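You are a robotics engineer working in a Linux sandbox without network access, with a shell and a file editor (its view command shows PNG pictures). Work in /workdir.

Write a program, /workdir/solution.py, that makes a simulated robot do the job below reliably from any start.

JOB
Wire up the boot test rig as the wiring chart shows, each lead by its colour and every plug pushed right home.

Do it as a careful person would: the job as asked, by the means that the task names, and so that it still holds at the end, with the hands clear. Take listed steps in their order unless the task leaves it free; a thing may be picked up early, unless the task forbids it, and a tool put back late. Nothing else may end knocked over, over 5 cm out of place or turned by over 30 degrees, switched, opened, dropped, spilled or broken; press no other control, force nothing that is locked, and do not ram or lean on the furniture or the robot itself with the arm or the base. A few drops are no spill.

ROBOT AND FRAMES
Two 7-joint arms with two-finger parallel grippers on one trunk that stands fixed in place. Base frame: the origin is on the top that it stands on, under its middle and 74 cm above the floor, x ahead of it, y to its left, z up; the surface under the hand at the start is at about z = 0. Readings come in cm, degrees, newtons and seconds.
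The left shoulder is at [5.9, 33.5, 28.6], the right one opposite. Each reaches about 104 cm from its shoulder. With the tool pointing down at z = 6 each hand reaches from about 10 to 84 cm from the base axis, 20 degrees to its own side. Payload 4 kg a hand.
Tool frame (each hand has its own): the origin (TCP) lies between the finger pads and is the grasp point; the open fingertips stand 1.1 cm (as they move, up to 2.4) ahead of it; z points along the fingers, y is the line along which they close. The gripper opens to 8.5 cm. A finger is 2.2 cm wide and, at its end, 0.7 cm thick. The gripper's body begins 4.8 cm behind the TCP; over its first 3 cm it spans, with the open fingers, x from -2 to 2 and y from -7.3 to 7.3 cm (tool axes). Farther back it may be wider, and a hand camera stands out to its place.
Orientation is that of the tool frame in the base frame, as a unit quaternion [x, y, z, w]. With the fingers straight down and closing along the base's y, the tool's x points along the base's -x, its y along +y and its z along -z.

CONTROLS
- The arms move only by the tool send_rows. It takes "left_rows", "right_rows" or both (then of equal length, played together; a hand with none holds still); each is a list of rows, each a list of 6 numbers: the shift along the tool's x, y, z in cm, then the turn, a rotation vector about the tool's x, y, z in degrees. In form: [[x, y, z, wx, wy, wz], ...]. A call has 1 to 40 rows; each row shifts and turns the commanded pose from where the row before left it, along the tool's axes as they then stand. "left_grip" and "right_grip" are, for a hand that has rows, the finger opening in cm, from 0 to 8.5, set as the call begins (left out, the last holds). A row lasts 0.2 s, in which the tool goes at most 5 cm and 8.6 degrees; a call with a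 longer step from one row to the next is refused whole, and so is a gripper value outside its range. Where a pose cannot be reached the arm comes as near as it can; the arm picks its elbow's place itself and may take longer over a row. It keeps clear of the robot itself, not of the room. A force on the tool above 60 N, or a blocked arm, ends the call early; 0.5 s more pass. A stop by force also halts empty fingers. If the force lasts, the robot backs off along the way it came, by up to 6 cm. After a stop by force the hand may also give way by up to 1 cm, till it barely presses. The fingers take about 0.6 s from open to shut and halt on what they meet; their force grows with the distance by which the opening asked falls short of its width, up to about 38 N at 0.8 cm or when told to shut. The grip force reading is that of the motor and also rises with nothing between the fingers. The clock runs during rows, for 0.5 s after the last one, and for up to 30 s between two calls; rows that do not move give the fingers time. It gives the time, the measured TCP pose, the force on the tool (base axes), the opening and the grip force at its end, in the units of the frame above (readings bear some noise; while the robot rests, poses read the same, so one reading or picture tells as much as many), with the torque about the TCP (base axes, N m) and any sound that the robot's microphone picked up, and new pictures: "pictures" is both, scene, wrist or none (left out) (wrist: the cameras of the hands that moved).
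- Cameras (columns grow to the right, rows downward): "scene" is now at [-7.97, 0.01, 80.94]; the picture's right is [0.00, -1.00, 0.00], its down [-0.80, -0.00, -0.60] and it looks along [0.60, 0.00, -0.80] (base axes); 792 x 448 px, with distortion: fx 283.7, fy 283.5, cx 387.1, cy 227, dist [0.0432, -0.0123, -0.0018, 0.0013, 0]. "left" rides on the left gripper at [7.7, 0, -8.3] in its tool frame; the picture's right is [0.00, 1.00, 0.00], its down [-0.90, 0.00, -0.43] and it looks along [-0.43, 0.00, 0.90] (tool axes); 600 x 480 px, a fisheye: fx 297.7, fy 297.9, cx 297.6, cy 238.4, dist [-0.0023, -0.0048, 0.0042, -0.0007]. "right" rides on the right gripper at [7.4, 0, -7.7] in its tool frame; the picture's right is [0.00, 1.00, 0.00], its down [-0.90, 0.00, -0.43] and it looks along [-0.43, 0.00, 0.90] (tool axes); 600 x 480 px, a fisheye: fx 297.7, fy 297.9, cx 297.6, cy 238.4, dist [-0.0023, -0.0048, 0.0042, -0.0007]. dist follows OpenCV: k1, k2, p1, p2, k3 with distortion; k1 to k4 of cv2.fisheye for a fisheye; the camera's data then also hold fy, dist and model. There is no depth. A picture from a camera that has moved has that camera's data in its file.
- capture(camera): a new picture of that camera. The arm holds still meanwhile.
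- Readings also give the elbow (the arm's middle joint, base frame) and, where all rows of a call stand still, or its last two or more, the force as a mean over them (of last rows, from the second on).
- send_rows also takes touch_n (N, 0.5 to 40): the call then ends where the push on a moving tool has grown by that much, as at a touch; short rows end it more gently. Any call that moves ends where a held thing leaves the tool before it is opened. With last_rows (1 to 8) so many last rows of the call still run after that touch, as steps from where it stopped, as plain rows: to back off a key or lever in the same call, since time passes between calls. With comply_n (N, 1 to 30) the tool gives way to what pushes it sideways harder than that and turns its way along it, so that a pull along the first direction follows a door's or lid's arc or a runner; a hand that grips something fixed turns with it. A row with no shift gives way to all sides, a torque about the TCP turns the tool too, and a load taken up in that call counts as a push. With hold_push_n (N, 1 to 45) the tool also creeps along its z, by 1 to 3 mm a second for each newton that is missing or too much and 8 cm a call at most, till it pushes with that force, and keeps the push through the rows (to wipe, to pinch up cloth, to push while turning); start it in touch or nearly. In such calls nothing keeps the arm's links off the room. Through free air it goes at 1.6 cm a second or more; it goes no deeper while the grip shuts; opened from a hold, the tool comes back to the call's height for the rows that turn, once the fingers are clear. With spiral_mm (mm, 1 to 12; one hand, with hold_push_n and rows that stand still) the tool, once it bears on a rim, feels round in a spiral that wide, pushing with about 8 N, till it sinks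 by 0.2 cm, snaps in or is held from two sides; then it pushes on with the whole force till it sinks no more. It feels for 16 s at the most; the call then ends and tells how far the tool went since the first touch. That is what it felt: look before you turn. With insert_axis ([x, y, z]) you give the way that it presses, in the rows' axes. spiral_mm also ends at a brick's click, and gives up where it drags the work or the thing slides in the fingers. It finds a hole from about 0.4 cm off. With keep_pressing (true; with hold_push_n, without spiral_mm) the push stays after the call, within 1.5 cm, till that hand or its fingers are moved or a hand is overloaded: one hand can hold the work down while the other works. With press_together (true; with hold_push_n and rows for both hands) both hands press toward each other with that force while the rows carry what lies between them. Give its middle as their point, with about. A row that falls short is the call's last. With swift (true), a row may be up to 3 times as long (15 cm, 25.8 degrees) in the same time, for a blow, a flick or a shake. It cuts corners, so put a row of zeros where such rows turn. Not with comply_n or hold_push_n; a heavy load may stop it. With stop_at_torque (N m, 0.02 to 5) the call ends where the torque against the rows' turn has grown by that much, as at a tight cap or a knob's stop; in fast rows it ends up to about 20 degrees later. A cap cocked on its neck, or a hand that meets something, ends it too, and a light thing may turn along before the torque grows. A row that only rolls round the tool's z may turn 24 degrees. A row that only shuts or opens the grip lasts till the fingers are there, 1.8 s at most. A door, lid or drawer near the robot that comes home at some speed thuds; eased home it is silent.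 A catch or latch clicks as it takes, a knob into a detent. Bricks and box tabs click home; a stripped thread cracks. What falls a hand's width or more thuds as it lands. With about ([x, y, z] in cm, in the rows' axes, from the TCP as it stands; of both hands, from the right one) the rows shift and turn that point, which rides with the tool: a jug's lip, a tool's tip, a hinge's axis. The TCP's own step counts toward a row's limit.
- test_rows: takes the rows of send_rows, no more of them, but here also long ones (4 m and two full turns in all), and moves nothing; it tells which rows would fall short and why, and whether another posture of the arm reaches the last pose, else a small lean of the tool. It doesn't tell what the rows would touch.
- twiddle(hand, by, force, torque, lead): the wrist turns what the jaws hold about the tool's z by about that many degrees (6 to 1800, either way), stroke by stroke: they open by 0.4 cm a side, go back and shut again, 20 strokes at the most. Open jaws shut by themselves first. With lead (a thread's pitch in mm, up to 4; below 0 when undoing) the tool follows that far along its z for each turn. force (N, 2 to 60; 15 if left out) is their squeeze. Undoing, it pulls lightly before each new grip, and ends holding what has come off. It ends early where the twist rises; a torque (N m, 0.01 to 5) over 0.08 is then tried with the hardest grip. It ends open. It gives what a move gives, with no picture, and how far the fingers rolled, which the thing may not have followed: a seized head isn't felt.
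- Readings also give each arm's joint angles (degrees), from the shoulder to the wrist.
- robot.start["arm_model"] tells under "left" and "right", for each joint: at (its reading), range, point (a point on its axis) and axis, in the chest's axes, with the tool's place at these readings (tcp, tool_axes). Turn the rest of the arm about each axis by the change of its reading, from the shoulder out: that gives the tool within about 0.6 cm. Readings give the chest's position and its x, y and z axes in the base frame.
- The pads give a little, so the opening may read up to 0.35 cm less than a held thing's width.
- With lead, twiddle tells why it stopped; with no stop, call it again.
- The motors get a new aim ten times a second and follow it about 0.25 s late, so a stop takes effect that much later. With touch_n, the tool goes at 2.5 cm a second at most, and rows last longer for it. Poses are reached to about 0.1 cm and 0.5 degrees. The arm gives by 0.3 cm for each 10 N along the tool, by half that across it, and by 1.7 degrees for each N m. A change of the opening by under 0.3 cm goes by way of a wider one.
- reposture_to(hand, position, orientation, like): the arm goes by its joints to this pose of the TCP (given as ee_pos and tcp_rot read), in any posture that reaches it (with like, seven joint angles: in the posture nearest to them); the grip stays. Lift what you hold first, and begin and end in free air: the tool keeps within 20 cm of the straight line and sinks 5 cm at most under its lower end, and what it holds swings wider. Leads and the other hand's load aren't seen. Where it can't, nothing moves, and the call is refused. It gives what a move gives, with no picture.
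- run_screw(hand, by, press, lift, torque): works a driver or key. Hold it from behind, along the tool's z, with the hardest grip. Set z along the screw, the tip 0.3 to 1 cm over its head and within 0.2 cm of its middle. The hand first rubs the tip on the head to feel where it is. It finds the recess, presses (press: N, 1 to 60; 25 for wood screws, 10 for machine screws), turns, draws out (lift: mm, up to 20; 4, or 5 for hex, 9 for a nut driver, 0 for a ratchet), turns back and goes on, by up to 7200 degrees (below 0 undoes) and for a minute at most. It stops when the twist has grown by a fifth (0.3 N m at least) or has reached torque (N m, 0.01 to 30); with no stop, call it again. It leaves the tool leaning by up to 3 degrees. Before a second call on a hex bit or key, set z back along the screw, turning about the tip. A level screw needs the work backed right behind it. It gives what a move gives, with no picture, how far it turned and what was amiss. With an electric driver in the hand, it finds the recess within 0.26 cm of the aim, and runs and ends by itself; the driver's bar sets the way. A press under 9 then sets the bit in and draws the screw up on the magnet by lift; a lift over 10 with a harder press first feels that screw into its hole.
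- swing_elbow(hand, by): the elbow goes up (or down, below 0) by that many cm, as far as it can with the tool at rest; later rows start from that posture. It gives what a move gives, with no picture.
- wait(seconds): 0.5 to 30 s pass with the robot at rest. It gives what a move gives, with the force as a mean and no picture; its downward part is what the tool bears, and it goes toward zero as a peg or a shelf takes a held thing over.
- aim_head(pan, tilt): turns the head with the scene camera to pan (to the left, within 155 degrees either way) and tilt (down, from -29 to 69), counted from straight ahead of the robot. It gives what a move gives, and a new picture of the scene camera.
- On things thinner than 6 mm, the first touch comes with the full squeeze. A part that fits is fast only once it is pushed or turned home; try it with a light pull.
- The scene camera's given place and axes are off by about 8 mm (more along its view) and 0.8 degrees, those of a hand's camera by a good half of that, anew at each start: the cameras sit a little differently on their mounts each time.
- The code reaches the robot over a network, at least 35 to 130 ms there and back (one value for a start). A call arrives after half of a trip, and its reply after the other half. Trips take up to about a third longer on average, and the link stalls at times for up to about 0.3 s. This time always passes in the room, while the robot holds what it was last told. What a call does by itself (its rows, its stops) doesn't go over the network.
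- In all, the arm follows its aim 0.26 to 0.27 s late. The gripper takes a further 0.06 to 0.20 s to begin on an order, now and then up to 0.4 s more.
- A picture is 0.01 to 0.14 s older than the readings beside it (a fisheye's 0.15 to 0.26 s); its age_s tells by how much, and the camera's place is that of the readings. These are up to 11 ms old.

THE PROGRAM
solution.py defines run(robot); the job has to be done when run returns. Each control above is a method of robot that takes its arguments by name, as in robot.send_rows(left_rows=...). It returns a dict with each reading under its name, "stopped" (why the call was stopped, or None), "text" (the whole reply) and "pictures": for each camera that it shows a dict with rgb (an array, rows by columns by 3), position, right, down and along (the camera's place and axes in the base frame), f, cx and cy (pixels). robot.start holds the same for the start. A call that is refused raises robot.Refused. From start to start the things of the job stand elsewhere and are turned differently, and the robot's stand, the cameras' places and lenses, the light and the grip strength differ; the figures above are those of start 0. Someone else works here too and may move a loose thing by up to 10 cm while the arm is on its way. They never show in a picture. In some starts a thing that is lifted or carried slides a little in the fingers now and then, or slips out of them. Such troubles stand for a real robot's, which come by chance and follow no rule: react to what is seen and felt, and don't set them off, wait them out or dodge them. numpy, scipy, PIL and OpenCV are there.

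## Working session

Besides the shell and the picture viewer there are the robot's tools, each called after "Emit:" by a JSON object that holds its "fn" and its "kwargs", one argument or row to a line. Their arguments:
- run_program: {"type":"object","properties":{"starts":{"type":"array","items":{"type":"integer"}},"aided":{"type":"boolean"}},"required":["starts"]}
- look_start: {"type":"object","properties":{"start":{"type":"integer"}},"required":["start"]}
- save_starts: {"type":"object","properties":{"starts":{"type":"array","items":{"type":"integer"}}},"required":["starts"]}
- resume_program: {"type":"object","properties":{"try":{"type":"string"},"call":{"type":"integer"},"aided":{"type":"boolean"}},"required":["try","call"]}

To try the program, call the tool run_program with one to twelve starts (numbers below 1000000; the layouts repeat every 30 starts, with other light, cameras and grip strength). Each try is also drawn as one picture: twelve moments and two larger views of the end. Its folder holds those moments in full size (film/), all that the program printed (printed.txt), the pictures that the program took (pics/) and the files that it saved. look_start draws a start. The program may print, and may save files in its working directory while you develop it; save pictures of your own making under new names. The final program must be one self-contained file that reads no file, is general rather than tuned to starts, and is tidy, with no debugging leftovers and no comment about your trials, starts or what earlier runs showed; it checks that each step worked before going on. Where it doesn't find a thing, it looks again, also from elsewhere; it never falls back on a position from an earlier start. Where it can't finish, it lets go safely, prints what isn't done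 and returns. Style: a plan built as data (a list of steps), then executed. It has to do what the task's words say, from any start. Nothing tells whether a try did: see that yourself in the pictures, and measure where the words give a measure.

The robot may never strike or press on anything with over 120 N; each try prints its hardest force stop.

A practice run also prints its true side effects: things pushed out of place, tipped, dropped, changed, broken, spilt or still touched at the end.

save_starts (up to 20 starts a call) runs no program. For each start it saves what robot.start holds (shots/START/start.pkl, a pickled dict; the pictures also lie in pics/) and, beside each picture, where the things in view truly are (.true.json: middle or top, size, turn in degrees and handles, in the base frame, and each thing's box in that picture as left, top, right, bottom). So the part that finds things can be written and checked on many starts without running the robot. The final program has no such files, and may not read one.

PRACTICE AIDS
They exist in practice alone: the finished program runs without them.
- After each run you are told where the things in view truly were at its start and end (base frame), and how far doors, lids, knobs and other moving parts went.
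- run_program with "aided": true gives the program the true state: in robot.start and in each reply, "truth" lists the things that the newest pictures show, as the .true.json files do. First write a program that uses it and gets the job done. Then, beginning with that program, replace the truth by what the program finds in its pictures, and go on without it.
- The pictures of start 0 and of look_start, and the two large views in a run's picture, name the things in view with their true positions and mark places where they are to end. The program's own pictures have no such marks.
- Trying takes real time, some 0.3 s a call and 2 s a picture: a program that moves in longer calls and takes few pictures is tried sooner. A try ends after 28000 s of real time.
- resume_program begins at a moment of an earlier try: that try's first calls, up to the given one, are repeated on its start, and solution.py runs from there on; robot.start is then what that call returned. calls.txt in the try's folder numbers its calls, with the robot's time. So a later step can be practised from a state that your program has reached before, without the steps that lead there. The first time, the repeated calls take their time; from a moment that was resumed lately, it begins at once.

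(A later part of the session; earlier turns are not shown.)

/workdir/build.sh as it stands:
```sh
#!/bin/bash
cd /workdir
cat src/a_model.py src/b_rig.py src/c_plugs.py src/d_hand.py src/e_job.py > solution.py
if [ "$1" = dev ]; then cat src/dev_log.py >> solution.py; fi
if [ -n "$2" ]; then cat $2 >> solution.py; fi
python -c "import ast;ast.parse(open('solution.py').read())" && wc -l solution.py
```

```bash
cd /workdir && cat src/e_job.py
```

```text
# ------------------------------------------------------------------------------------------------
# The job

Grasp = namedtuple('Grasp', 'hand tool way width')  # tool: its pose in the frame of what it holds
GRIP_BEHIND = 1.85  # from a plug's front to the middle of the pads
TAIL_GRIP_BEHIND = 2.3  # lets the hand stand upright at a tall box; only round plugs are held so
SPARE_OPENING = 1.0
CARRY_HEIGHT = 7.5
CLOSE_LOOK_HEIGHT = 11.5
LEANS = (8, 5, 11, 2, 14, -1, 17, -4)  # fingers near upright get the deepest hold on a flat plug
ROLLS = (0, 12, -12)  # a twisted cable may keep a flat plug tipped to either side
SHIFT_LEANS = (0, -4, 8, -8, 16, -16, 24, -24)
SURVEY_VIEWS = ((0, 0, 25, 0), (-3, -22, 12, -15), (-6, 22, 25, 10), (-12, 0, 8, 18), (-17, 0, 18, -10))


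def tool_on(height, behind, lean, yaw=0.0):
    """The tool's pose in the frame of a thing that it holds with the fingertips on the bench."""
    turn = fingers_down(yaw, lean)
    lowest = PAD_HALF_WIDTH * abs(np.sin(np.radians(lean))) - height / 2
    return Pose(-behind * AHEAD - (TIP + lowest / np.cos(np.radians(lean))) * turn[:, 2], turn)


def rolled(pose, width, roll):
    """A tool pose with its fingertips on the bench, tipped sideways so that only one of them is."""
    pivot = Pose(pose.apply(UP * TIP) + UP * 0.4, turned(pose.yaw + 180))
    rise = (width / 2 + FINGER_THICKNESS) * abs(np.sin(np.radians(roll)))
    return pivot @ Pose(UP * rise, turned(roll=roll)) @ pivot.inverse() @ pose


class Job:
    def __init__(self, robot):
        self.robot = robot
        readings = dict(robot.start)
        self.hands = [Hand(robot, side, readings) for side in ('left', 'right')]
        self.feet = [np.zeros(3)] + [hand.shoulder * (1, 1, 0) for hand in self.hands]
        self.working = None
        self.rig = None
        self.last_seen = {}  # for a socket, the pose of the plug that belongs in it
        self.seated = set()
        self.tries, self.hindered = Counter(), Counter()  # per socket
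        self.tried_holds = []  # where leads have been taken to shift them

    # ---- room

    def take_turn(self, hand):
        if self.working not in (None, hand):
            self.working.park()
        self.working = hand
        return hand

    def make_room(self):
        for hand in sorted(self.hands, key=lambda hand: -hand.outward * hand.pose.place[1]):
            hand.park()

    def clear_hands(self):
        self.take_turn(None)

    def seat(self, name):
        return self.rig @ Pose(socket_spot(name))

    def taken_seats(self, names=SOCKETS):
        return [self.seat(name) for name in names if name in self.seated]

    def clearance(self, points):
        """The least distance from points to the boxes and the plugs in them."""
        points = self.rig.inverse().apply(points)
        blocks = [((0, box.right, 0), (box.depth, box.left, box.height)) for box in BOXES.values()]
        blocks += [socket_spot(name) + [(-4.5, -0.8, -0.8), (0, 0.8, 0.6)] for name in self.seated]
        return min(np.linalg.norm(np.clip(points, low, high) - points, axis=1).min() for low, high in blocks)

    def grasps(self, tool, way, width):
        """The grasps, with their slack, by which a held thing can go through these poses."""
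        poses = [pose @ tool for pose in way]
        slacks = [(hand.slack(poses, self.rig.place[1] + BENCH_RIGHT), hand) for hand in self.hands]
        found = [(slack, Grasp(hand, tool, poses, width)) for slack, hand in slacks if slack > 0]
        body = hand_points(width + SPARE_OPENING) if found else None
        return found if found and all(self.clearance(pose.apply(body)) > 0.3 for pose in poses) else []

    def manages(self, hand, tool, way, width):
        return any(grasp.hand is hand for _, grasp in self.grasps(tool, way, width))

    def choose(self, grasps):
        """The first of these grasps that the robot confirms it can carry out."""
        for grasp in islice(grasps, 8):
            hand = self.take_turn(grasp.hand)
            if hand.reaches([hand.lifted(grasp.way[0], TRAVEL_HEIGHT), *grasp.way]):
                return grasp
        return None

    # ---- looking

    def survey(self):
        """Finds the rig and the hand cameras' mounts."""
        heads = ((0, 58), (0, 48), (-15, 62), (15, 62))
        roughs = (rough_rig(View(self.robot.aim_head(pan=pan, tilt=tilt)['pictures']['scene'])) for pan, tilt in heads)
        rough = next(filter(None, roughs), None)
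        if rough is None:
            raise Setback('the rig is nowhere to be seen')
        pictures = []
        for hand in self.hands:
            self.take_turn(hand)
            for across, yaw, lean, roll in SURVEY_VIEWS:
                pose = Pose((rough.place[0] - 5, across * hand.outward, 13),
                            fingers_down(yaw * hand.outward, lean, roll * hand.outward))
                if hand.reaches([pose]):
                    hand.move(pose)
                    pictures.append((hand.side, hand.picture()))
        rig, mounts, agreeing = calibrate(pictures, rough)
        if min(agreeing.values()) < 10:
            raise Setback('too few sockets showed clearly')
        self.rig = rig
        for hand in self.hands:
            hand.mount = mounts[hand.side]

    def look(self, hand):
        view = View(hand.picture(), hand.mount)
        fingers = hand.pose.apply(hand_points(hand.read('grip_width'), fingers_only=True))
        return TopView(view, self.rig, fingers, self.feet)

    def overview(self, y, back=0.0, lean=-20):
        """Looks down on the bench in front of the rig, about this y."""
        y = float(np.clip(y, max(-40, self.rig.place[1] + BENCH_RIGHT + 24), 40))
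        hand = self.take_turn(max(self.hands, key=lambda hand: y * hand.outward + 28 * (hand is self.working)))
        turn = fingers_down(np.clip(y * hand.outward - 20, 0, 20) * hand.outward, lean)
        pose = Pose((self.rig.place[0] - 1 - back, y, 17 + max(0, back)), turn)
        raised = hand.lifted(hand.pose, TRAVEL_HEIGHT)
        if not hand.reaches([raised, pose]):
            hand.park()
            raised = hand.pose
        hand.move(raised, pose, pace=4.8, grip=2.6)
        return self.look(hand)

    def loose_plugs(self, top, colour):
        """The loose plugs of a lead that a view shows, by the socket that each belongs in."""
        names = [name for name in CHART[colour] if name not in self.seated]
        kinds = [SOCKETS[name].kind for name in names]
        found = top.loose_plugs(colour, set(kinds), self.taken_seats())[:len(names)]

        def merit(pairs):
            plugs = [(fits[SOCKETS[name].kind], self.seat(name)) for name, fits in pairs]
            return sum(plug.score - 2e-5 * plug.pose.distance(seat) ** 2 for plug, seat in plugs)

        pairs = max((list(zip(order, found)) for order in permutations(names)), key=merit)
        plugs = {name: fits[SOCKETS[name].kind] for name, fits in pairs}
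        self.last_seen.update({name: plug.pose for name, plug in plugs.items()})
        return plugs

    def scan(self):
        """Notes where the leads lie."""
        sightings = {colour: [] for colour in CHART}
        for across in (-28, -3, 22):
            top = self.overview(self.rig.place[1] + across)
            for colour in CHART:
                sightings[colour].append(self.loose_plugs(top, colour))
        for found in sightings.values():
            best = max(found, key=lambda plugs: sum(plug.score for plug in plugs.values()))
            self.last_seen.update({name: plug.pose for name, plug in best.items()})

    def find(self, name):
        """A view that shows the plug for a socket, and that plug, whether loose or half in."""
        colour, seat = LEAD_OF[name], self.seat(name)
        y = 0.7 * self.last_seen.get(name, seat).place[1] + 0.3 * seat.place[1]
        tops = []
        for aside, back in ((0, 0), (8, -4), (-8, 5), (24, 3), (-24, 3), (-8, -4)):
            tops.append(self.overview(y + aside + 3 * (self.tries[name] % 3 - 1), back))
            loose = self.loose_plugs(tops[-1], colour).get(name)
            stuck = self.tries[name] > 1 and tops[-1].plug_in(colour, SOCKETS[name].kind, seat)
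            if stuck and not (loose and loose.score > stuck.score + 0.15):
                return tops[-1], stuck
            if loose:
                return tops[-1], loose
        return tops[0], None

    def crowding(self, top, colour, places, width):
        """For each of these grip places on a lead, whether a lead or the unseen is in the fingers' way."""
        reach = width / 2 + 0.3 + FINGER_THICKNESS
        flat = patch((-1.3, 1.3), (-reach, reach))
        points = np.array([place.apply(flat) for place in places])
        crowded = top.read(top.visible, points).mean(-1) < 0.7
        hanging = points + np.interp(self.rig.place[0] - points[..., :1], (4, 15), (SOCKET_HEIGHT - 0.5, 0)) * UP
        for other, names in CHART.items():
            solid = top.solid(other).astype(np.float32)
            if other == colour:
                crowded |= top.read(solid, points) @ (abs(flat[:, 1]) > width / 2 + 0.6) > 3
            else:
                for level in [points, hanging] if self.taken_seats(names) else [points]:
                    crowded |= top.read(solid, level).sum(-1) > 3
        return crowded

    # ---- taking hold and letting go

    def take(self, hand, pose, width, roll=0):
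        """Closes on a thing with the fingertips on the bench; False if they can't get down there.

        The fingers narrow just above the bench, so that they come down inside any cable nearby.
        Where they catch on the thing's own edge, a nudge from both sides centres it. A tipped plug
        is met with the hand rolled alike, held lightly and set flat before it is squeezed.
        """
        entry = rolled(pose, width, roll)
        above = entry.shifted(UP * 1.4)
        hand.move(pose.shifted(UP * 6), above, pace=2.0, grip=width + SPARE_OPENING)
        hand.settle(above, 0.2)
        hand.feel(entry.shifted(UP * 0.4), 3, 0.25)
        for openings in ([width + 0.3], [width, width + 0.35]):
            for opening in openings:
                hand.grip(opening)
            hand.feel(entry.shifted(-UP * 0.4), 4, 0.15)
            if hand.pose.place[2] - entry.place[2] < 0.14:
                if roll:
                    hand.grip(width - 0.15)
                    hand.go([entry.toward(pose, 0.5), pose, pose.shifted(-UP * 0.3)], 0.15, touch_n=20)
                self.squeeze(hand, width)
                return True
        self.let_go(hand, width)
        return False

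    def squeeze(self, hand, width):
        """Shuts the fingers; a plug that rolls on edge between them reads narrow and lifts the hand."""
        height = hand.pose.place[2]
        felt = hand.grip(0)
        least, most = (width - 0.105, width + 0.14) if width > CABLE_WIDTH else (0.05, width + 0.35)
        if not least < felt < most or hand.pose.place[2] - height > 0.13:
            self.let_go(hand, max(felt, width))
            raise PoorHold(f"the fingers didn't get a square hold (they closed to {felt} cm)")

    def let_go(self, hand, width):
        hand.grip(width + SPARE_OPENING)
        hand.go([hand.pose.shifted(UP * 8 - AHEAD * 0.6)], 2.0)

    def put_down(self, hand, width):
        if not hand.feel(hand.pose.shifted(UP * (TIP + 0.9 - hand.pose.place[2])), 8, 1.0):
            hand.feel(hand.pose.shifted(-UP * 1.0), 3, 0.2)
        self.let_go(hand, width)

    # ---- plugging in

    def way_to_socket(self, kind, pose, name):
        """The poses through which a plug goes from the bench into its socket."""
        seat, pin = self.seat(name), SHAPES[kind].pin
        x, y, _ = self.rig.inverse().apply(pose.apply(AHEAD * pin))
        overhung = any(abs(SOCKETS[other].y - y) < 3 for other in self.seated)
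        lifted = pose.shifted(UP * (CARRY_HEIGHT - pose.place[2]) - AHEAD * max(0.0, x + (4 if overhung else 1.5)))
        ready = seat @ Pose(-AHEAD * (pin + 0.4))
        above = ready.shifted(UP * (CARRY_HEIGHT - SOCKET_HEIGHT) - AHEAD * 0.4)
        return [pose, pose.toward(lifted, 0.5), lifted, lifted.toward(above, 0.5), above, ready, seat]

    def plugging_grasps(self, kind, pose, name):
        """The grasps that take a plug from this pose right into its socket, best first."""
        shape, way = SHAPES[kind], self.way_to_socket(kind, pose, name)
        if min(self.clearance(step.apply(rod(shape.pin, 0, 1, 1, 0.2))) for step in way[1:3]) < 0.2:
            return []
        tools = [tool_on(shape.height, GRIP_BEHIND, lean) for lean in LEANS]
        tools += [tool_on(shape.height, TAIL_GRIP_BEHIND, lean) for lean in (5, 2) if kind == 'banana']
        rated = [(rank / 3 + max(0, 3 - slack) + (grasp.hand is not self.working), grasp)
                 for rank, tool in enumerate(tools) for slack, grasp in self.grasps(tool, way, shape.width)]
        return [grasp for _, grasp in sorted(rated, key=lambda entry: entry[0])]

    def connect(self, name):
        """Takes the plug for a socket there, or first to a place from where that can be done."""
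        self.tries[name] += 1
        top, plug = self.find(name)
        if plug is None:
            self.shift(top, name, self.last_seen.get(name, self.seat(name)), by_cable=True)
            raise Setback('its plug is nowhere to be seen')
        if plug.pose.place[2] > SOCKET_HEIGHT / 2:
            return self.push_again(top, plug, name)
        grasp = self.choose(self.plugging_grasps(plug.kind, plug.pose, name))
        if grasp is None:
            self.shift(top, name, plug.pose, by_cable=False)
            raise Setback('its plug lay out of reach')
        picked = self.pick_up(grasp, plug, name)
        if picked is None:
            self.hindered[name] += 1
            self.shift(top, name, plug.pose, by_cable=True)
            raise Setback("the fingers couldn't get at its plug")
        self.plug_up(grasp.hand, name, top, *picked)

    def pick_up(self, grasp, plug, name):
        """Grips a plug; returns a close view from before and the plug's pose in the tool frame, or None."""
        hand, colour, width = grasp.hand, LEAD_OF[name], grasp.width
        for roll in (0, 0) if plug.kind == 'banana' else ROLLS:
            if roll and not self.manages(hand, Pose(), [rolled(grasp.way[0], width, roll)], width):
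                continue
            close, pose = self.look_closely(grasp, colour, plug)
            if self.hindered[name] < 2 and self.crowding(close, colour, [pose @ Pose(-GRIP_BEHIND * AHEAD)], width)[0]:
                return None
            try:
                if not self.take(hand, pose @ grasp.tool, width, roll):
                    return None
                return close, Pose((hand.pose.inverse() @ pose).place * (1, 0, 1), grasp.tool.turn.T)
            except PoorHold as setback:
                print(f'Grip the plug for {name}: {setback}')
        return None

    def look_closely(self, grasp, colour, plug):
        """A view from right over a plug, and the plug's pose in it."""
        hand = grasp.hand
        hand.move(*(hand.lifted(grasp.way[0], height) for height in (TRAVEL_HEIGHT, CLOSE_LOOK_HEIGHT)),
                  grip=grasp.width + SPARE_OPENING)
        close = self.look(hand)
        for fits in close.loose_plugs(colour, [plug.kind], self.taken_seats()):
            pose = fits[plug.kind].pose
            if pose.distance(plug.pose) < 1.2 and pose.angle(plug.pose) < 12:
                return close, pose
        raise Setback("its plug wasn't where it had been seen")

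    def plug_up(self, hand, name, top, close, held):
        """Carries the held plug to its socket, first drawing it back if a lead lies across its pin."""
        kind, pose = SOCKETS[name].kind, hand.pose @ held
        shape, way = SHAPES[kind], self.way_to_socket(kind, pose, name)
        if self.crowding(close, LEAD_OF[name], [pose @ Pose(0.8 * AHEAD)], shape.width)[0]:
            detour = [pose] + self.way_to_socket(kind, pose @ Pose((-shape.pin - 0.8, 0, 0.3)), name)
            way = detour if self.manages(hand, held.inverse(), detour, shape.width) else way
        try:
            hand.move(*(step @ held.inverse() for step in way[1:-1]), pace=2.0, touch_n=10)
            hand.settle(way[-2] @ held.inverse(), 0.1)
            self.push_home(hand, held, name, was_in=False)
        except Setback:
            self.lay_aside(top, hand, held, name)
            raise

    def push_home(self, hand, held, name, was_in):
        """Pushes the held plug in until it snaps, tries it with a light pull and lets go."""
        seat, width = self.seat(name), SHAPES[SOCKETS[name].kind].width
        inward = seat.turn[:, 0]
        reply = hand.send([STILL] * 2, hold_push_n=25, spiral_mm=5, insert_axis=(inward @ hand.pose.turn).tolist())
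        gap = -(seat.inverse() @ hand.pose @ held).place[0]
        if hand.read('grip_width') < width - 0.3:
            raise Setback('its plug slipped out of the fingers')
        if 'snap' not in str(reply.get('heard')) and not (was_in and gap < 0.2):
            raise Setback("its plug didn't snap in")
        if not hand.feel(hand.pose.shifted(-inward * 0.6), 3, 0.05):
            raise Setback("its plug didn't hold against a light pull")
        self.seated.add(name)
        self.let_go(hand, width)

    def lay_aside(self, top, hand, held, name):
        """After a mishap, lays the plug down where it can lie flat, if the fingers still hold it."""
        kind, seat, width = SOCKETS[name].kind, self.seat(name), hand.read('grip_width')
        if width > 0.5:
            if seat.distance(hand.pose @ held) < 4:
                hand.feel(hand.pose.shifted(-AHEAD * 2.5), 30, 0.5)
            for place in islice(self.clear_places(top, name, seat.shifted(-AHEAD * 8)), 30):
                way = self.way_to_socket(kind, place, name)[4::-1]
                if self.manages(hand, held.inverse(), way, width):
                    hand.go([step @ held.inverse() for step in way[:-1]], 2.0, touch_n=10)
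                    break
            self.put_down(hand, width)
        self.last_seen[name] = hand.pose @ held

    def push_again(self, top, plug, name):
        """Grips a plug that sticks in its socket and pushes it home."""
        shape = SHAPES[plug.kind]
        way = [plug.pose, self.seat(name)]
        grasp = self.choose(grasp for lean in LEANS
                            for _, grasp in self.grasps(tool_on(1.4, GRIP_BEHIND + 0.2, lean), way, shape.width))
        if grasp is None:
            raise Setback("its plug can't be reached in the socket")
        hand, pose = grasp.hand, grasp.way[0]
        hand.move(hand.lifted(pose, TRAVEL_HEIGHT), pose.shifted(UP * 2), pace=2.0, grip=shape.width + SPARE_OPENING)
        hand.move(pose, pace=0.4, touch_n=3)
        self.squeeze(hand, shape.width)
        held = hand.pose.inverse() @ plug.pose
        try:
            self.push_home(hand, held, name, was_in=True)
        except Setback:
            self.lay_aside(top, hand, held, name)
            raise

    # ---- moving a lead to where it can be worked on

    def clear_places(self, top, name, pose):
        """Places from where a plug could go right into its socket: first near, free and roomy ones."""
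        colour, kind, seat = LEAD_OF[name], SOCKETS[name].kind, self.seat(name)
        places = [Pose((*seat.apply((x, y, 0))[:2], SHAPES[kind].height / 2), turned(pose.yaw * share))
                  for x in range(-18, -3, 2) for y in range(-24, 25, 2) for share in (0, 0.5, 1)]
        places = [place for place in places if place.distance(pose) > 3.5
                  and all(place.distance(anchor) < 24 for anchor in self.taken_seats(CHART[colour]))]
        costs = np.array([place.distance(pose) + abs(place.yaw) / 20 for place in places])
        for behind, width, cost in ((GRIP_BEHIND, 4.0, 15), (4.5, 1.0, 8), (7.0, 1.0, 4)):
            costs += cost * self.crowding(top, colour, [place @ Pose(-behind * AHEAD) for place in places], width)
        tight = []
        for place in (places[index] for index in np.argsort(costs)):
            if self.plugging_grasps(kind, place, name):
                if all(self.plugging_grasps(kind, place.shifted(by), name) for by in (AHEAD, -AHEAD, LEFT, -LEFT)):
                    yield place
                else:
                    tight.append(place)
        yield from tight

    def shifting_grasps(self, top, name, pose, by_cable):
        """The grasps that bring a plug to a better place or, failing that, half of the way."""
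        colour, shape = LEAD_OF[name], SHAPES[SOCKETS[name].kind]
        cable = [spot for spot in top.cable_poses(colour)
                 if all(spot.distance(anchor) > 12 for anchor in self.taken_seats(CHART[colour]))]
        holds = [] if by_cable else [(pose @ Pose(-GRIP_BEHIND * AHEAD), shape.width, shape.height)]
        holds += [(spot, CABLE_WIDTH, CABLE_WIDTH) for spot in sorted(cable, key=Pose(pose.apply(-4 * AHEAD)).distance)]

        def drawback(choice):
            part, (spot, width, _) = choice
            tried = sum(np.linalg.norm((spot.place - place)[:2]) < 0.8 for place in self.tried_holds)
            return 2 * tried + 3 * self.crowding(top, colour, [spot], width + 0.4)[0] - part

        places = list(islice(self.clear_places(top, name, pose), 30))
        for part, (spot, width, height) in sorted(product((1.0, 0.5), holds[:18]), key=drawback):
            tools = [tool_on(height, 0, lean, yaw) for lean in SHIFT_LEANS for yaw in (0, 180)]
            tools = [tool for tool in tools if self.grasps(tool, [spot], width)]
            lift = UP * (0.8 if width == CABLE_WIDTH else 2.0)
            for place in places:
                lying = Pose((*pose.place[:2], place.place[2]), turned(pose.yaw))
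                end = lying.toward(place, part) @ lying.inverse() @ spot
                way = [spot, spot.shifted(lift), spot.toward(end, 0.5).shifted(lift), end.shifted(lift), end]
                found = [entry for tool in tools for entry in self.grasps(tool, way, width)]
                if found:
                    yield next((grasp for slack, grasp in found if slack > 1.5), found[0][1])

    def shift(self, top, name, pose, by_cable):
        """Moves a plug to a better place, held by its body or else drawn along by its cable."""
        grasp = self.choose(self.shifting_grasps(top, name, pose, by_cable))
        if grasp is None:
            raise Setback("its plug can't be got at")
        hand, width = grasp.hand, grasp.width
        self.tried_holds.append((grasp.way[0] @ grasp.tool.inverse()).place)
        hand.move(hand.lifted(grasp.way[0], TRAVEL_HEIGHT))
        if self.take(hand, grasp.way[0], width):
            hand.go(grasp.way[1:-1], 2.0, touch_n=6)
            self.put_down(hand, width)

    # ---- checking and ordering

    def shows_home(self, top, name):
        seat = self.seat(name)
        plug = abs(seat.place[1] - top.eye[1]) < 12 and top.plug_in(LEAD_OF[name], SOCKETS[name].kind, seat)
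        return bool(plug) and plug.pose.distance(seat) < 0.35

    def inspect(self):
        """Looks at every seated plug; one that has come out, or partly out, counts as loose again."""
        doubtful = set(self.seated)
        for name in SOCKETS:
            for aside in (-7, 0, 5):
                if name in doubtful:
                    top = self.overview(self.seat(name).place[1] + aside, back=-4, lean=-5)
                    doubtful = {other for other in doubtful if not self.shows_home(top, other)}
        self.seated -= doubtful

    def steady(self):
        """After a setback, opens the working hand and lifts it clear."""
        if self.working:
            self.working.grip(max(2.6, self.working.read('grip_width')))
            self.working.go([self.working.lifted(self.working.pose, CLOSE_LOOK_HEIGHT)], 2.0)

    def socket_order(self):
        """The open sockets, in an order in which a plugged lead seldom hangs over a loose plug.

        A plug that must first be shifted toward its socket goes before the one in the socket beside it.
        Plugging one end of a lead swings the other about, so the end that lies farther out goes last,
        and if neither does, the end that has no plugged neighbour.
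        """
        poses = {name: self.last_seen.get(name, self.seat(name)) for name in SOCKETS if name not in self.seated}
        lying = {name: self.rig.inverse().apply(pose.apply(-GRIP_BEHIND * AHEAD)) for name, pose in poses.items()}
        stranded = [name for name, pose in poses.items() if not self.plugging_grasps(SOCKETS[name].kind, pose, name)]

        def hindrance(first, later):
            left, right = (SOCKETS[name].y for name in CHART[first])
            corners = np.array([(0, left), (-10, left), (-15, (left + right) / 2), (-10, right), (0, right)])
            loop = np.linspace(corners[:-1], corners[1:], 12).reshape(-1, 2)
            return sum(max(0.0, 1 - np.linalg.norm(loop - lying[name][:2], axis=1).min() / 5) ** 2
                       + 1.5 * (name in stranded and min(abs(SOCKETS[name].y - y) for y in (left, right)) < 5)
                       for name in CHART[later] if name in lying)

        def cost(order):
            travel = np.abs(np.diff([20] + [SOCKETS[CHART[colour][0]].y for colour in order])).sum()
            return sum(hindrance(*pair) for pair in combinations(order, 2)) + 1e-3 * travel

        names = []
        for colour in min(permutations(CHART), key=cost):
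            ends = [name for name in CHART[colour] if name in lying]
            left_hemmed, right_hemmed = (any(abs(SOCKETS[name].y - SOCKETS[other].y) < 7 for other in names)
                                         for name in CHART[colour])
            lies_left = sum(lying[name][1] - SOCKETS[name].y for name in ends) > 8 * (left_hemmed - right_hemmed)
            names += ends[::-1] if lies_left else ends
        return names


# ------------------------------------------------------------------------------------------------
# The plan

Step = namedtuple('Step', 'title action arguments tries')
ROUNDS = 5


def carry_out(job, plan):
    """Does the steps in turn, each until it works or its tries are used up; tells whether all worked."""
    worked = 0
    for step in plan:
        for _ in range(step.tries):
            try:
                step.action(*step.arguments)
                worked += 1
                break
            except (Setback, job.robot.Refused) as setback:
                print(f'{step.title}: {setback}')
                job.steady()
    return worked == len(plan)


def run(robot):
    job = Job(robot)
    preparation = [Step('Make room', job.make_room, (), 2), Step('Find the rig', job.survey, (), 3)]
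    carry_out(job, preparation)
    if job.rig:
        carry_out(job, [Step('Find the leads', job.scan, (), 2)])
        for _ in range(ROUNDS):
            wiring = [Step(f'Plug {LEAD_OF[name]} into {name}', job.connect, (name,), 5) for name in job.socket_order()]
            if wiring:
                carry_out(job, wiring + [Step('Look the plugs over', job.inspect, (), 2)])
    carry_out(job, [Step('Clear the hands', job.clear_hands, (), 2)])
    undone = [f'{LEAD_OF[name]} in {name}' for name in SOCKETS if name not in job.seated]
    print('Not done: ' + ', '.join(undone) if undone else 'All eight plugs are home.')
```

```bash
cd /workdir && ./build.sh && awk 'length>120{print FILENAME": "FNR}' solution.py; cp solution.py tmp/final_v3.py; md5sum solution.py; python -m pyflakes solution.py 2>/dev/null | head
```

```text
1191 solution.py
92ec17c69c118cc7397efbf7baa13867  solution.py
```

Emit:
{"fn": "run_program", "kwargs": {
  "starts": [220,250,280,206,191,192,193,194,195,196,197,198]
}}

```text
start 220: the program ran to its end; ended at 603 s after 314 calls; force stops 0; side effects: none; picture: runs/039_start220/film.png
truly, at the start (base frame, cm): black lead middle [21.1, 36.8, 0.2]; black banana plug middle [31.7, 40.2, 0.6], turned -96.0 degrees; black banana plug middle [30.7, 31.3, 0.6], turned -96.0 degrees; red lead middle [15.0, 12.6, 0.3]; red banana plug middle [23.1, 20.6, 0.6], turned -69.0 degrees; red banana plug middle [26.0, 12.2, 0.6], turned -68.0 degrees; blue lead middle [17.0, 4.4, 0.3]; blue slim usb plug middle [27.8, 5.2, 0.4], turned -108.0 degrees; blue wide usb plug middle [24.6, -3.2, 0.5], turned -112.0 degrees; white lead middle [16.0, -16.5, 0.2]; white slim usb plug middle [26.6, -18.3, 0.4], turned -125.0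 degrees; white wide usb plug middle [21.5, -25.8, 0.5], turned -125.0 degrees
truly, at the end (base frame, cm): black lead middle [24.8, 23.4, 2.4]; black banana plug middle [34.0, 31.9, 5.0], turned -90.0 degrees; black banana plug middle [34.0, 15.0, 5.0], turned -90.0 degrees; red lead middle [25.0, 17.4, 2.7]; red banana plug middle [34.0, 27.1, 5.0], turned -90.0 degrees; red banana plug middle [34.0, 10.5, 5.0], turned -90.0 degrees; blue lead middle [26.2, 3.1, 3.9]; blue slim usb plug middle [33.5, 4.5, 5.0], turned -90.0 degrees; blue wide usb plug middle [33.6, -6.5, 5.1], turned -92.0 degrees; white lead middle [24.3, -17.4, 3.1]; white slim usb plug middle [33.5, -11.4, 5.0], turned -91.0 degrees; white wide usb plug middle [33.6, -23.5, 5.1], turned -90.0 degrees
Plug black into supply -: its plug lay out of reach
Plug red into supply +: the fingers couldn't get at its plug
Plug blue into tester USB: its plug lay out of reach
Plug blue into tester USB: its plug lay out of reach
Plug white into charger 5V: its plug lay out of reach
All eight plugs are home.

start 250: the program ran to its end; ended at 577 s after 310 calls; force stops 0; side effects: none; picture: runs/039_start250/film.png
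truly, at the start (base frame, cm): black lead middle [21.1, 36.8, 0.2]; black banana plug middle [31.7, 40.2, 0.6], turned -96.0 degrees; black banana plug middle [30.7, 31.3, 0.6], turned -96.0 degrees; red lead middle [15.0, 12.6, 0.3]; red banana plug middle [23.1, 20.6, 0.6], turned -69.0 degrees; red banana plug middle [26.0, 12.2, 0.6], turned -68.0 degrees; blue lead middle [17.0, 4.4, 0.3]; blue slim usb plug middle [27.8, 5.2, 0.4], turned -108.0 degrees; blue wide usb plug middle [24.6, -3.2, 0.5], turned -112.0 degrees; white lead middle [16.0, -16.5, 0.2]; white slim usb plug middle [26.6, -18.3, 0.4], turned -125.0 degrees; white wide usb plug middle [21.5, -25.8, 0.5], turned -125.0 degrees
truly, at the end (base frame, cm): black lead middle [24.8, 23.4, 2.7]; black banana plug middle [34.0, 31.9, 5.0], turned -90.0 degrees; black banana plug middle [34.0, 15.0, 5.0], turned -90.0 degrees; red lead middle [24.9, 17.3, 2.9]; red banana plug middle [34.0, 27.1, 5.0], turned -90.0 degrees; red banana plug middle [34.0, 10.5, 5.0], turned -90.0 degrees; blue lead middle [25.9, 3.0, 3.8]; blue slim usb plug middle [33.5, 4.6, 5.0], turned -91.0 degrees; blue wide usb plug middle [33.6, -6.6, 5.1], turned -91.0 degrees; white lead middle [24.3, -17.4, 2.9]; white slim usb plug middle [33.5, -11.4, 5.0], turned -90.0 degrees; white wide usb plug middle [33.6, -23.5, 5.1], turned -90.0 degrees
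Plug black into supply -: its plug lay out of reach
Plug red into supply +: the fingers couldn't get at its plug
Plug blue into tester USB: its plug lay out of reach
Plug white into charger 5V: its plug lay out of reach
All eight plugs are home.

start 280: the program ran to its end; ended at 1269 s after 639 calls; force stops 0; side effects: none; picture: runs/039_start280/film.png
truly, at the start (base frame, cm): black lead middle [21.1, 36.8, 0.2]; black banana plug middle [31.7, 40.2, 0.6], turned -96.0 degrees; black banana plug middle [30.7, 31.3, 0.6], turned -96.0 degrees; red lead middle [15.0, 12.6, 0.3]; red banana plug middle [23.1, 20.6, 0.6], turned -69.0 degrees; red banana plug middle [26.0, 12.2, 0.6], turned -68.0 degrees; blue lead middle [17.0, 4.4, 0.3]; blue slim usb plug middle [27.8, 5.2, 0.4], turned -108.0 degrees; blue wide usb plug middle [24.6, -3.2, 0.5], turned -112.0 degrees; white lead middle [16.0, -16.5, 0.2]; white slim usb plug middle [26.6, -18.3, 0.4], turned -125.0 degrees; white wide usb plug middle [21.5, -25.8, 0.5], turned -125.0 degrees
truly, at the end (base frame, cm): black lead middle [24.8, 23.3, 2.5]; black banana plug middle [34.0, 31.9, 5.0], turned -90.0 degrees; black banana plug middle [34.0, 15.0, 5.0], turned -90.0 degrees; red lead middle [24.7, 18.8, 2.5]; red banana plug middle [34.0, 27.1, 5.0], turned -90.0 degrees; red banana plug middle [34.0, 10.5, 5.0], turned -90.0 degrees; blue lead middle [24.6, -0.9, 2.4]; blue slim usb plug middle [33.5, 4.5, 4.9], turned -91.0 degrees; blue wide usb plug middle [33.6, -6.6, 5.1], turned -89.0 degrees; white lead middle [24.3, -17.4, 3.0]; white slim usb plug middle [33.5, -11.4, 5.0], turned -91.0 degrees; white wide usb plug middle [33.6, -23.5, 5.1], turned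 -90.0 degrees
Plug black into supply -: its plug lay out of reach
Plug blue into tester USB: its plug lay out of reach
Plug blue into tester USB: its plug lay out of reach
Plug blue into tester USB: its plug lay out of reach
Plug blue into meter OUT: its plug didn't snap in
Plug blue into meter OUT: its plug didn't snap in
Plug blue into meter OUT: its plug didn't snap in
Plug blue into meter OUT: its plug didn't snap in
Plug blue into meter OUT: its plug didn't snap in
Plug white into charger 5V: its plug lay out of reach
Plug blue into meter OUT: its plug didn't snap in
Plug blue into meter OUT: its plug didn't snap in
Plug blue into meter OUT: its plug didn't snap in
Plug blue into meter OUT: its plug didn't snap in
Plug blue into meter OUT: its plug didn't snap in
Plug blue into meter OUT: its plug didn't snap in
Plug blue into meter OUT: its plug didn't snap in
Plug blue into meter OUT: its plug didn't snap in
Plug blue into meter OUT: its plug didn't snap in
All eight plugs are home.

start 206: the program ran to its end; ended at 442 s after 248 calls; force stops 0; side effects: none; picture: runs/039_start206/film.png
truly, at the start (base frame, cm): black lead middle [16.5, 24.1, 0.2]; black banana plug middle [27.6, 23.2, 0.6], turned -118.0 degrees; black banana plug middle [23.3, 15.3, 0.6], turned -118.0 degrees; red lead middle [17.3, 4.8, 0.2]; red banana plug middle [28.0, 7.8, 0.6], turned -98.0 degrees; red banana plug middle [26.7, -1.1, 0.6], turned -98.0 degrees; blue lead middle [19.2, -12.2, 0.2]; blue slim usb plug middle [29.9, -13.1, 0.4], turned -120.0 degrees; blue wide usb plug middle [25.5, -21.0, 0.5], turned -120.0 degrees; white lead middle [18.9, -34.7, 0.2]; white slim usb plug middle [25.7, -26.5, 0.4], turned -65.0 degrees;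 white wide usb plug middle [29.7, -34.6, 0.5], turned -65.0 degrees
truly, at the end (base frame, cm): black lead middle [24.7, 8.3, 2.8]; black banana plug middle [34.0, 16.9, 5.0], turned -90.0 degrees; black banana plug middle [34.0, 0.0, 5.0], turned -90.0 degrees; red lead middle [24.7, 3.9, 2.6]; red banana plug middle [34.0, 12.1, 5.0], turned -90.0 degrees; red banana plug middle [34.0, -4.5, 5.0], turned -91.0 degrees; blue lead middle [24.2, -16.1, 3.1]; blue slim usb plug middle [33.5, -10.5, 5.0], turned -90.0 degrees; blue wide usb plug middle [33.6, -21.6, 5.1], turned -90.0 degrees; white lead middle [24.3, -32.6, 2.8]; white slim usb plug middle [33.4, -26.4, 5.0], turned -92.0 degrees; white wide usb plug middle [33.6, -38.5, 5.0], turned -90.0 degrees
Plug white into charger 5V: its plug lay out of reach
Plug white into meter IN: its plug lay out of reach
All eight plugs are home.

start 191: the program ran to its end; ended at 446 s after 241 calls; force stops 0; side effects: none; picture: runs/039_start191/film.png
truly, at the start (base frame, cm): black lead middle [26.2, 13.5, 0.2]; black banana plug middle [32.4, 22.2, 0.6], turned -55.0 degrees; black banana plug middle [37.6, 14.9, 0.6], turned -55.0 degrees; red lead middle [24.3, 0.1, 0.2]; red banana plug middle [30.8, 9.2, 0.6], turned -59.0 degrees; red banana plug middle [35.4, 1.4, 0.6], turned -59.0 degrees; blue lead middle [24.1, -17.5, 0.2]; blue slim usb plug middle [34.4, -14.4, 0.4], turned -98.0 degrees; blue wide usb plug middle [33.2, -23.3, 0.5], turned -98.0 degrees; white lead middle [23.1, -39.7, 0.2]; white slim usb plug middle [28.5, -30.4, 0.4], turned -55.0 degrees; white wide usb plug middle [33.7, -37.7, 0.5], turned -55.0 degrees
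truly, at the end (base frame, cm): black lead middle [34.8, 8.9, 2.7]; black banana plug middle [44.0, 16.9, 5.0], turned -90.0 degrees; black banana plug middle [44.0, 0.0, 5.0], turned -90.0 degrees; red lead middle [34.8, 3.3, 2.7]; red banana plug middle [44.0, 12.1, 5.0], turned -90.0 degrees; red banana plug middle [44.0, -4.5, 5.0], turned -90.0 degrees; blue lead middle [34.2, -16.1, 3.0]; blue slim usb plug middle [43.5, -10.5, 5.0], turned -90.0 degrees; blue wide usb plug middle [43.6, -21.6, 5.1], turned -90.0 degrees; white lead middle [34.3, -32.5, 3.1]; white slim usb plug middle [43.5, -26.4, 5.0], turned -90.0 degrees; white wide usb plug middle [43.6, -38.5, 5.1], turned -90.0 degrees
Plug red into supply +: the fingers couldn't get at its plug
Plug white into meter IN: its plug lay out of reach
All eight plugs are home.

start 192: the program ran to its end; ended at 363 s after 206 calls; force stops 0; side effects: none; picture: runs/039_start192/film.png
truly, at the start (base frame, cm): black lead middle [26.7, 25.5, 0.2]; black banana plug middle [37.0, 29.8, 0.6], turned -91.0 degrees; black banana plug middle [36.8, 20.8, 0.6], turned -91.0 degrees; red lead middle [27.4, 9.0, 0.2]; red banana plug middle [35.7, 16.3, 0.6], turned -72.0 degrees; red banana plug middle [38.5, 7.8, 0.6], turned -72.0 degrees; blue lead middle [29.4, -11.7, 0.2]; blue slim usb plug middle [39.8, -9.4, 0.4], turned -103.0 degrees; blue wide usb plug middle [38.0, -18.2, 0.5], turned -103.0 degrees; white lead middle [21.8, -34.5, 0.2]; white slim usb plug middle [30.4, -28.1, 0.4], turned -78.0 degrees; white wide usb plug middle [32.4, -36.9, 0.5], turned -78.0 degrees
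truly, at the end (base frame, cm): black lead middle [34.7, 13.4, 2.7]; black banana plug middle [44.0, 21.9, 5.0], turned -90.0 degrees; black banana plug middle [44.0, 5.0, 5.0], turned -90.0 degrees; red lead middle [34.7, 8.7, 2.6]; red banana plug middle [44.0, 17.1, 5.0], turned -90.0 degrees; red banana plug middle [44.0, 0.5, 5.0], turned -90.0 degrees; blue lead middle [34.2, -11.1, 3.1]; blue slim usb plug middle [43.5, -5.5, 5.0], turned -90.0 degrees; blue wide usb plug middle [43.6, -16.6, 5.1], turned -90.0 degrees; white lead middle [34.3, -27.5, 3.1]; white slim usb plug middle [43.5, -21.4, 5.1], turned -90.0 degrees; white wide usb plug middle [43.6, -33.5, 5.1], turned -90.0 degrees
All eight plugs are home.

start 193: the program ran to its end; ended at 380 s after 209 calls; force stops 0; side effects: none; picture: runs/039_start193/film.png
truly, at the start (base frame, cm): black lead middle [21.1, 31.0, 0.2]; black banana plug middle [32.1, 32.5, 0.6], turned -106.0 degrees; black banana plug middle [29.6, 23.8, 0.6], turned -106.0 degrees; red lead middle [29.3, 13.9, 0.2]; red banana plug middle [37.8, 21.2, 0.6], turned -73.0 degrees; red banana plug middle [40.4, 12.6, 0.6], turned -73.0 degrees; blue lead middle [23.2, -6.7, 0.2]; blue slim usb plug middle [32.6, -1.6, 0.4], turned -86.0 degrees; blue wide usb plug middle [33.4, -10.5, 0.5], turned -86.0 degrees; white lead middle [15.9, -18.3, 0.2]; white slim usb plug middle [25.3, -13.3, 0.4], turned -87.0 degrees; white wide usb plug middle [25.9, -22.3, 0.5], turned -87.0 degrees
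truly, at the end (base frame, cm): black lead middle [34.7, 18.4, 2.8]; black banana plug middle [44.0, 26.9, 5.0], turned -90.0 degrees; black banana plug middle [44.0, 10.0, 5.0], turned -90.0 degrees; red lead middle [34.7, 13.8, 2.7]; red banana plug middle [44.0, 22.1, 5.0], turned -90.0 degrees; red banana plug middle [44.0, 5.5, 5.0], turned -90.0 degrees; blue lead middle [34.2, -6.1, 3.1]; blue slim usb plug middle [43.5, -0.5, 5.0], turned -90.0 degrees; blue wide usb plug middle [43.6, -11.6, 5.1], turned -90.0 degrees; white lead middle [34.2, -22.5, 3.1]; white slim usb plug middle [43.5, -16.4, 5.1], turned -90.0 degrees; white wide usb plug middle [43.6, -28.5, 5.1], turned -90.0 degrees
All eight plugs are home.

start 194: the program ran to its end; ended at 428 s after 237 calls; force stops 0; side effects: none; picture: runs/039_start194/film.png
truly, at the start (base frame, cm): black lead middle [27.6, 24.5, 0.2]; black banana plug middle [36.3, 31.4, 0.6], turned -75.0 degrees; black banana plug middle [38.6, 22.7, 0.6], turned -75.0 degrees; red lead middle [28.1, 10.1, 0.2]; red banana plug middle [36.6, 13.4, 0.6], turned -75.0 degrees; red banana plug middle [38.9, 4.8, 0.6], turned -75.0 degrees; blue lead middle [21.4, 4.2, 0.2]; blue slim usb plug middle [32.1, 4.1, 0.4], turned -115.0 degrees; blue wide usb plug middle [28.4, -4.1, 0.5], turned -115.0 degrees; white lead middle [25.4, -8.9, 0.2]; white slim usb plug middle [36.4, -8.3, 0.4], turned -117.0 degrees; white wide usb plug middle [32.4, -16.4, 0.5], turned -117.0 degrees
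truly, at the end (base frame, cm): black lead middle [34.8, 19.1, 2.7]; black banana plug middle [44.0, 26.9, 5.0], turned -90.0 degrees; black banana plug middle [44.0, 10.0, 5.0], turned -90.0 degrees; red lead middle [35.3, 15.9, 2.8]; red banana plug middle [44.0, 22.1, 5.0], turned -90.0 degrees; red banana plug middle [44.0, 5.5, 5.0], turned -91.0 degrees; blue lead middle [34.3, -6.5, 2.9]; blue slim usb plug middle [43.5, -0.5, 5.1], turned -91.0 degrees; blue wide usb plug middle [43.6, -11.6, 5.1], turned -90.0 degrees; white lead middle [34.3, -23.4, 3.1]; white slim usb plug middle [43.5, -16.4, 5.1], turned -90.0 degrees; white wide usb plug middle [43.6, -28.5, 5.1], turned -90.0 degrees
Plug blue into tester USB: the fingers didn't get a square hold (they closed to 0.0 cm)
Plug red into supply +: the fingers couldn't get at its plug
All eight plugs are home.

start 195: the program ran to its end; ended at 507 s after 278 calls; force stops 0; side effects: none; picture: runs/039_start195/film.png
truly, at the start (base frame, cm): black lead middle [29.3, 22.3, 0.2]; black banana plug middle [39.0, 27.7, 0.6], turned -85.0 degrees; black banana plug middle [39.8, 18.7, 0.6], turned -85.0 degrees; red lead middle [21.1, -2.7, 0.2]; red banana plug middle [32.2, -4.2, 0.6], turned -122.0 degrees; red banana plug middle [27.4, -11.9, 0.6], turned -122.0 degrees; blue lead middle [24.8, -20.5, 0.2]; blue slim usb plug middle [35.3, -18.3, 0.4], turned -103.0 degrees; blue wide usb plug middle [33.4, -27.1, 0.5], turned -103.0 degrees; white lead middle [19.4, -35.8, 0.2]; white slim usb plug middle [29.9, -37.5, 0.4], turned -125.0 degrees; white wide usb plug middle [24.9, -45.0, 0.5], turned -125.0 degrees
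truly, at the end (base frame, cm): black lead middle [36.6, 5.0, 5.5]; black banana plug middle [39.0, 11.9, 5.0], turned -90.0 degrees; black banana plug middle [39.0, -5.0, 5.0], turned -91.0 degrees; red lead middle [29.6, -1.2, 2.8]; red banana plug middle [38.8, 7.1, 5.0], turned -89.0 degrees; red banana plug middle [39.0, -9.5, 5.0], turned -90.0 degrees; blue lead middle [29.2, -21.1, 3.1]; blue slim usb plug middle [38.5, -15.5, 5.0], turned -90.0 degrees; blue wide usb plug middle [38.6, -26.6, 5.1], turned -90.0 degrees; white lead middle [29.3, -37.5, 3.0]; white slim usb plug middle [38.5, -31.4, 5.0], turned -90.0 degrees; white wide usb plug middle [38.6, -43.5, 5.1], turned -90.0 degrees
Plug black into tester -: its plug lay out of reach
Plug black into supply -: its plug lay out of reach
Plug red into supply +: the fingers couldn't get at its plug
Plug white into charger 5V: its plug lay out of reach
All eight plugs are home.

start 196: the program ran to its end; ended at 447 s after 229 calls; force stops 0; side effects: none; picture: runs/039_start196/film.png
truly, at the start (base frame, cm): black lead middle [23.3, 23.9, 0.2]; black banana plug middle [33.6, 28.2, 0.6], turned -91.0 degrees; black banana plug middle [33.4, 19.2, 0.6], turned -91.0 degrees; red lead middle [28.6, -0.9, 0.2]; red banana plug middle [38.0, 5.1, 0.6], turned -81.0 degrees; red banana plug middle [39.4, -3.8, 0.6], turned -81.0 degrees; blue lead middle [24.9, -12.0, 0.3]; blue slim usb plug middle [32.0, -4.0, 0.5], turned -66.0 degrees; blue wide usb plug middle [35.7, -12.3, 0.5], turned -67.0 degrees; white lead middle [21.3, -30.7, 0.2]; white slim usb plug middle [30.6, -25.4, 0.4], turned -85.0 degrees; white wide usb plug middle [31.5, -34.4, 0.5], turned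 -85.0 degrees
truly, at the end (base frame, cm): black lead middle [34.8, 8.4, 2.7]; black banana plug middle [44.0, 16.9, 5.0], turned -90.0 degrees; black banana plug middle [44.0, 0.0, 5.0], turned -90.0 degrees; red lead middle [34.7, 3.7, 2.6]; red banana plug middle [44.0, 12.1, 5.0], turned -90.0 degrees; red banana plug middle [44.0, -4.5, 5.0], turned -90.0 degrees; blue lead middle [34.3, -15.8, 2.9]; blue slim usb plug middle [43.5, -10.5, 5.1], turned -91.0 degrees; blue wide usb plug middle [43.6, -21.5, 5.0], turned -93.0 degrees; white lead middle [34.3, -32.5, 3.1]; white slim usb plug middle [43.5, -26.4, 5.0], turned -90.0 degrees; white wide usb plug middle [43.6, -38.5, 5.1], turned -90.0 degrees
Plug blue into tester USB: the fingers couldn't get at its plug
All eight plugs are home.

start 197: the program ran to its end; ended at 406 s after 212 calls; force stops 0; side effects: none; picture: runs/039_start197/film.png
truly, at the start (base frame, cm): black lead middle [14.5, 15.2, 0.2]; black banana plug middle [20.1, 24.9, 0.6], turned -54.0 degrees; black banana plug middle [25.4, 17.6, 0.6], turned -54.0 degrees; red lead middle [18.4, -4.8, 0.3]; red banana plug middle [24.3, 4.6, 0.6], turned -56.0 degrees; red banana plug middle [29.4, -2.8, 0.6], turned -56.0 degrees; blue lead middle [12.5, -8.8, 0.2]; blue slim usb plug middle [22.0, -3.8, 0.4], turned -87.0 degrees; blue wide usb plug middle [22.6, -12.8, 0.5], turned -87.0 degrees; white lead middle [20.1, -19.2, 0.2]; white slim usb plug middle [30.0, -15.0, 0.4], turned -92.0 degrees; white wide usb plug middle [29.7, -24.0, 0.5], turned -92.0 degrees
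truly, at the end (base frame, cm): black lead middle [24.8, 13.3, 2.7]; black banana plug middle [34.0, 21.9, 5.0], turned -90.0 degrees; black banana plug middle [34.0, 5.0, 5.0], turned -90.0 degrees; red lead middle [24.7, 8.9, 2.8]; red banana plug middle [34.0, 17.1, 5.0], turned -90.0 degrees; red banana plug middle [34.0, 0.5, 5.0], turned -90.0 degrees; blue lead middle [24.2, -11.0, 3.1]; blue slim usb plug middle [33.5, -5.5, 5.1], turned -90.0 degrees; blue wide usb plug middle [33.6, -16.6, 5.1], turned -91.0 degrees; white lead middle [24.3, -27.5, 3.1]; white slim usb plug middle [33.5, -21.4, 5.1], turned -90.0 degrees; white wide usb plug middle [33.6, -33.5, 5.1], turned -90.0 degrees
All eight plugs are home.

start 198: the program ran to its end; ended at 412 s after 236 calls; force stops 0; side effects: none; picture: runs/039_start198/film.png
truly, at the start (base frame, cm): black lead middle [28.5, 20.2, 0.2]; black banana plug middle [38.3, 25.6, 0.6], turned -85.0 degrees; black banana plug middle [39.0, 16.6, 0.6], turned -85.0 degrees; red lead middle [21.8, 3.2, 0.2]; red banana plug middle [31.4, 8.9, 0.6], turned -83.0 degrees; red banana plug middle [32.5, 0.0, 0.6], turned -83.0 degrees; blue lead middle [27.4, -16.7, 0.3]; blue slim usb plug middle [37.2, -12.5, 0.4], turned -92.0 degrees; blue wide usb plug middle [37.1, -21.5, 0.5], turned -94.0 degrees; white lead middle [29.3, -18.2, 0.2]; white slim usb plug middle [40.2, -17.8, 0.4], turned -112.0 degrees; white wide usb plug middle [36.5, -26.1, 0.5], turned -106.0 degrees
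truly, at the end (base frame, cm): black lead middle [34.8, 13.4, 2.5]; black banana plug middle [44.0, 21.9, 5.0], turned -90.0 degrees; black banana plug middle [44.0, 5.0, 5.0], turned -90.0 degrees; red lead middle [34.7, 8.9, 2.7]; red banana plug middle [44.0, 17.1, 5.0], turned -90.0 degrees; red banana plug middle [44.0, 0.5, 5.0], turned -90.0 degrees; blue lead middle [34.3, -11.1, 2.9]; blue slim usb plug middle [43.5, -5.5, 5.0], turned -90.0 degrees; blue wide usb plug middle [43.6, -16.6, 5.1], turned -90.0 degrees; white lead middle [34.3, -27.5, 3.1]; white slim usb plug middle [43.5, -21.4, 5.1], turned -90.0 degrees; white wide usb plug middle [43.6, -33.5, 5.1], turned -90.0 degrees
Plug red into supply +: the fingers couldn't get at its plug
Plug white into meter IN: its plug lay out of reach
All eight plugs are home.
```

```bash
cd /workdir && md5sum solution.py && ls runs/039_start195 runs/039_start280 && ls runs/039_start195/pics | tail -12 && cat runs/039_start195/printed.txt | head -30; cat tmp/sheet.py
```

```text
92ec17c69c118cc7397efbf7baa13867  solution.py
runs/039_start195:
calls.txt
film
film.png
pics
printed.txt
solution.py

runs/039_start280:
calls.txt
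film
film.png
pics
printed.txt
solution.py
272_right.json
272_right.png
291_right.json
291_right.png
295_right.json
295_right.png
310_right.json
310_right.png
313_right.json
313_right.png
316_right.json
316_right.png
Plug black into tester -: its plug lay out of reach
Plug black into supply -: its plug lay out of reach
Plug red into supply +: the fingers couldn't get at its plug
Plug white into charger 5V: its plug lay out of reach
All eight plugs are home.
import sys,glob,cv2,numpy as np
run,out,cols=sys.argv[1],sys.argv[2],int(sys.argv[3])
ims=[]
for n in sys.argv[4:]:
    f=glob.glob(f'runs/{run}/pics/{n}_*.png')[0]
    im=cv2.imread(f)[0:320,60:540]; im=cv2.resize(im,None,fx=0.8,fy=0.8,interpolation=cv2.INTER_AREA)[::-1,::-1].copy()
    cv2.putText(im,f.split('/')[-1][:-4],(3,14),0,0.5,(0,255,255),1); ims.append(im)
while len(ims)%cols: ims.append(np.zeros_like(ims[0]))
cv2.imwrite(out,np.vstack([np.hstack(ims[i:i+cols]) for i in range(0,len(ims),cols)]))
```

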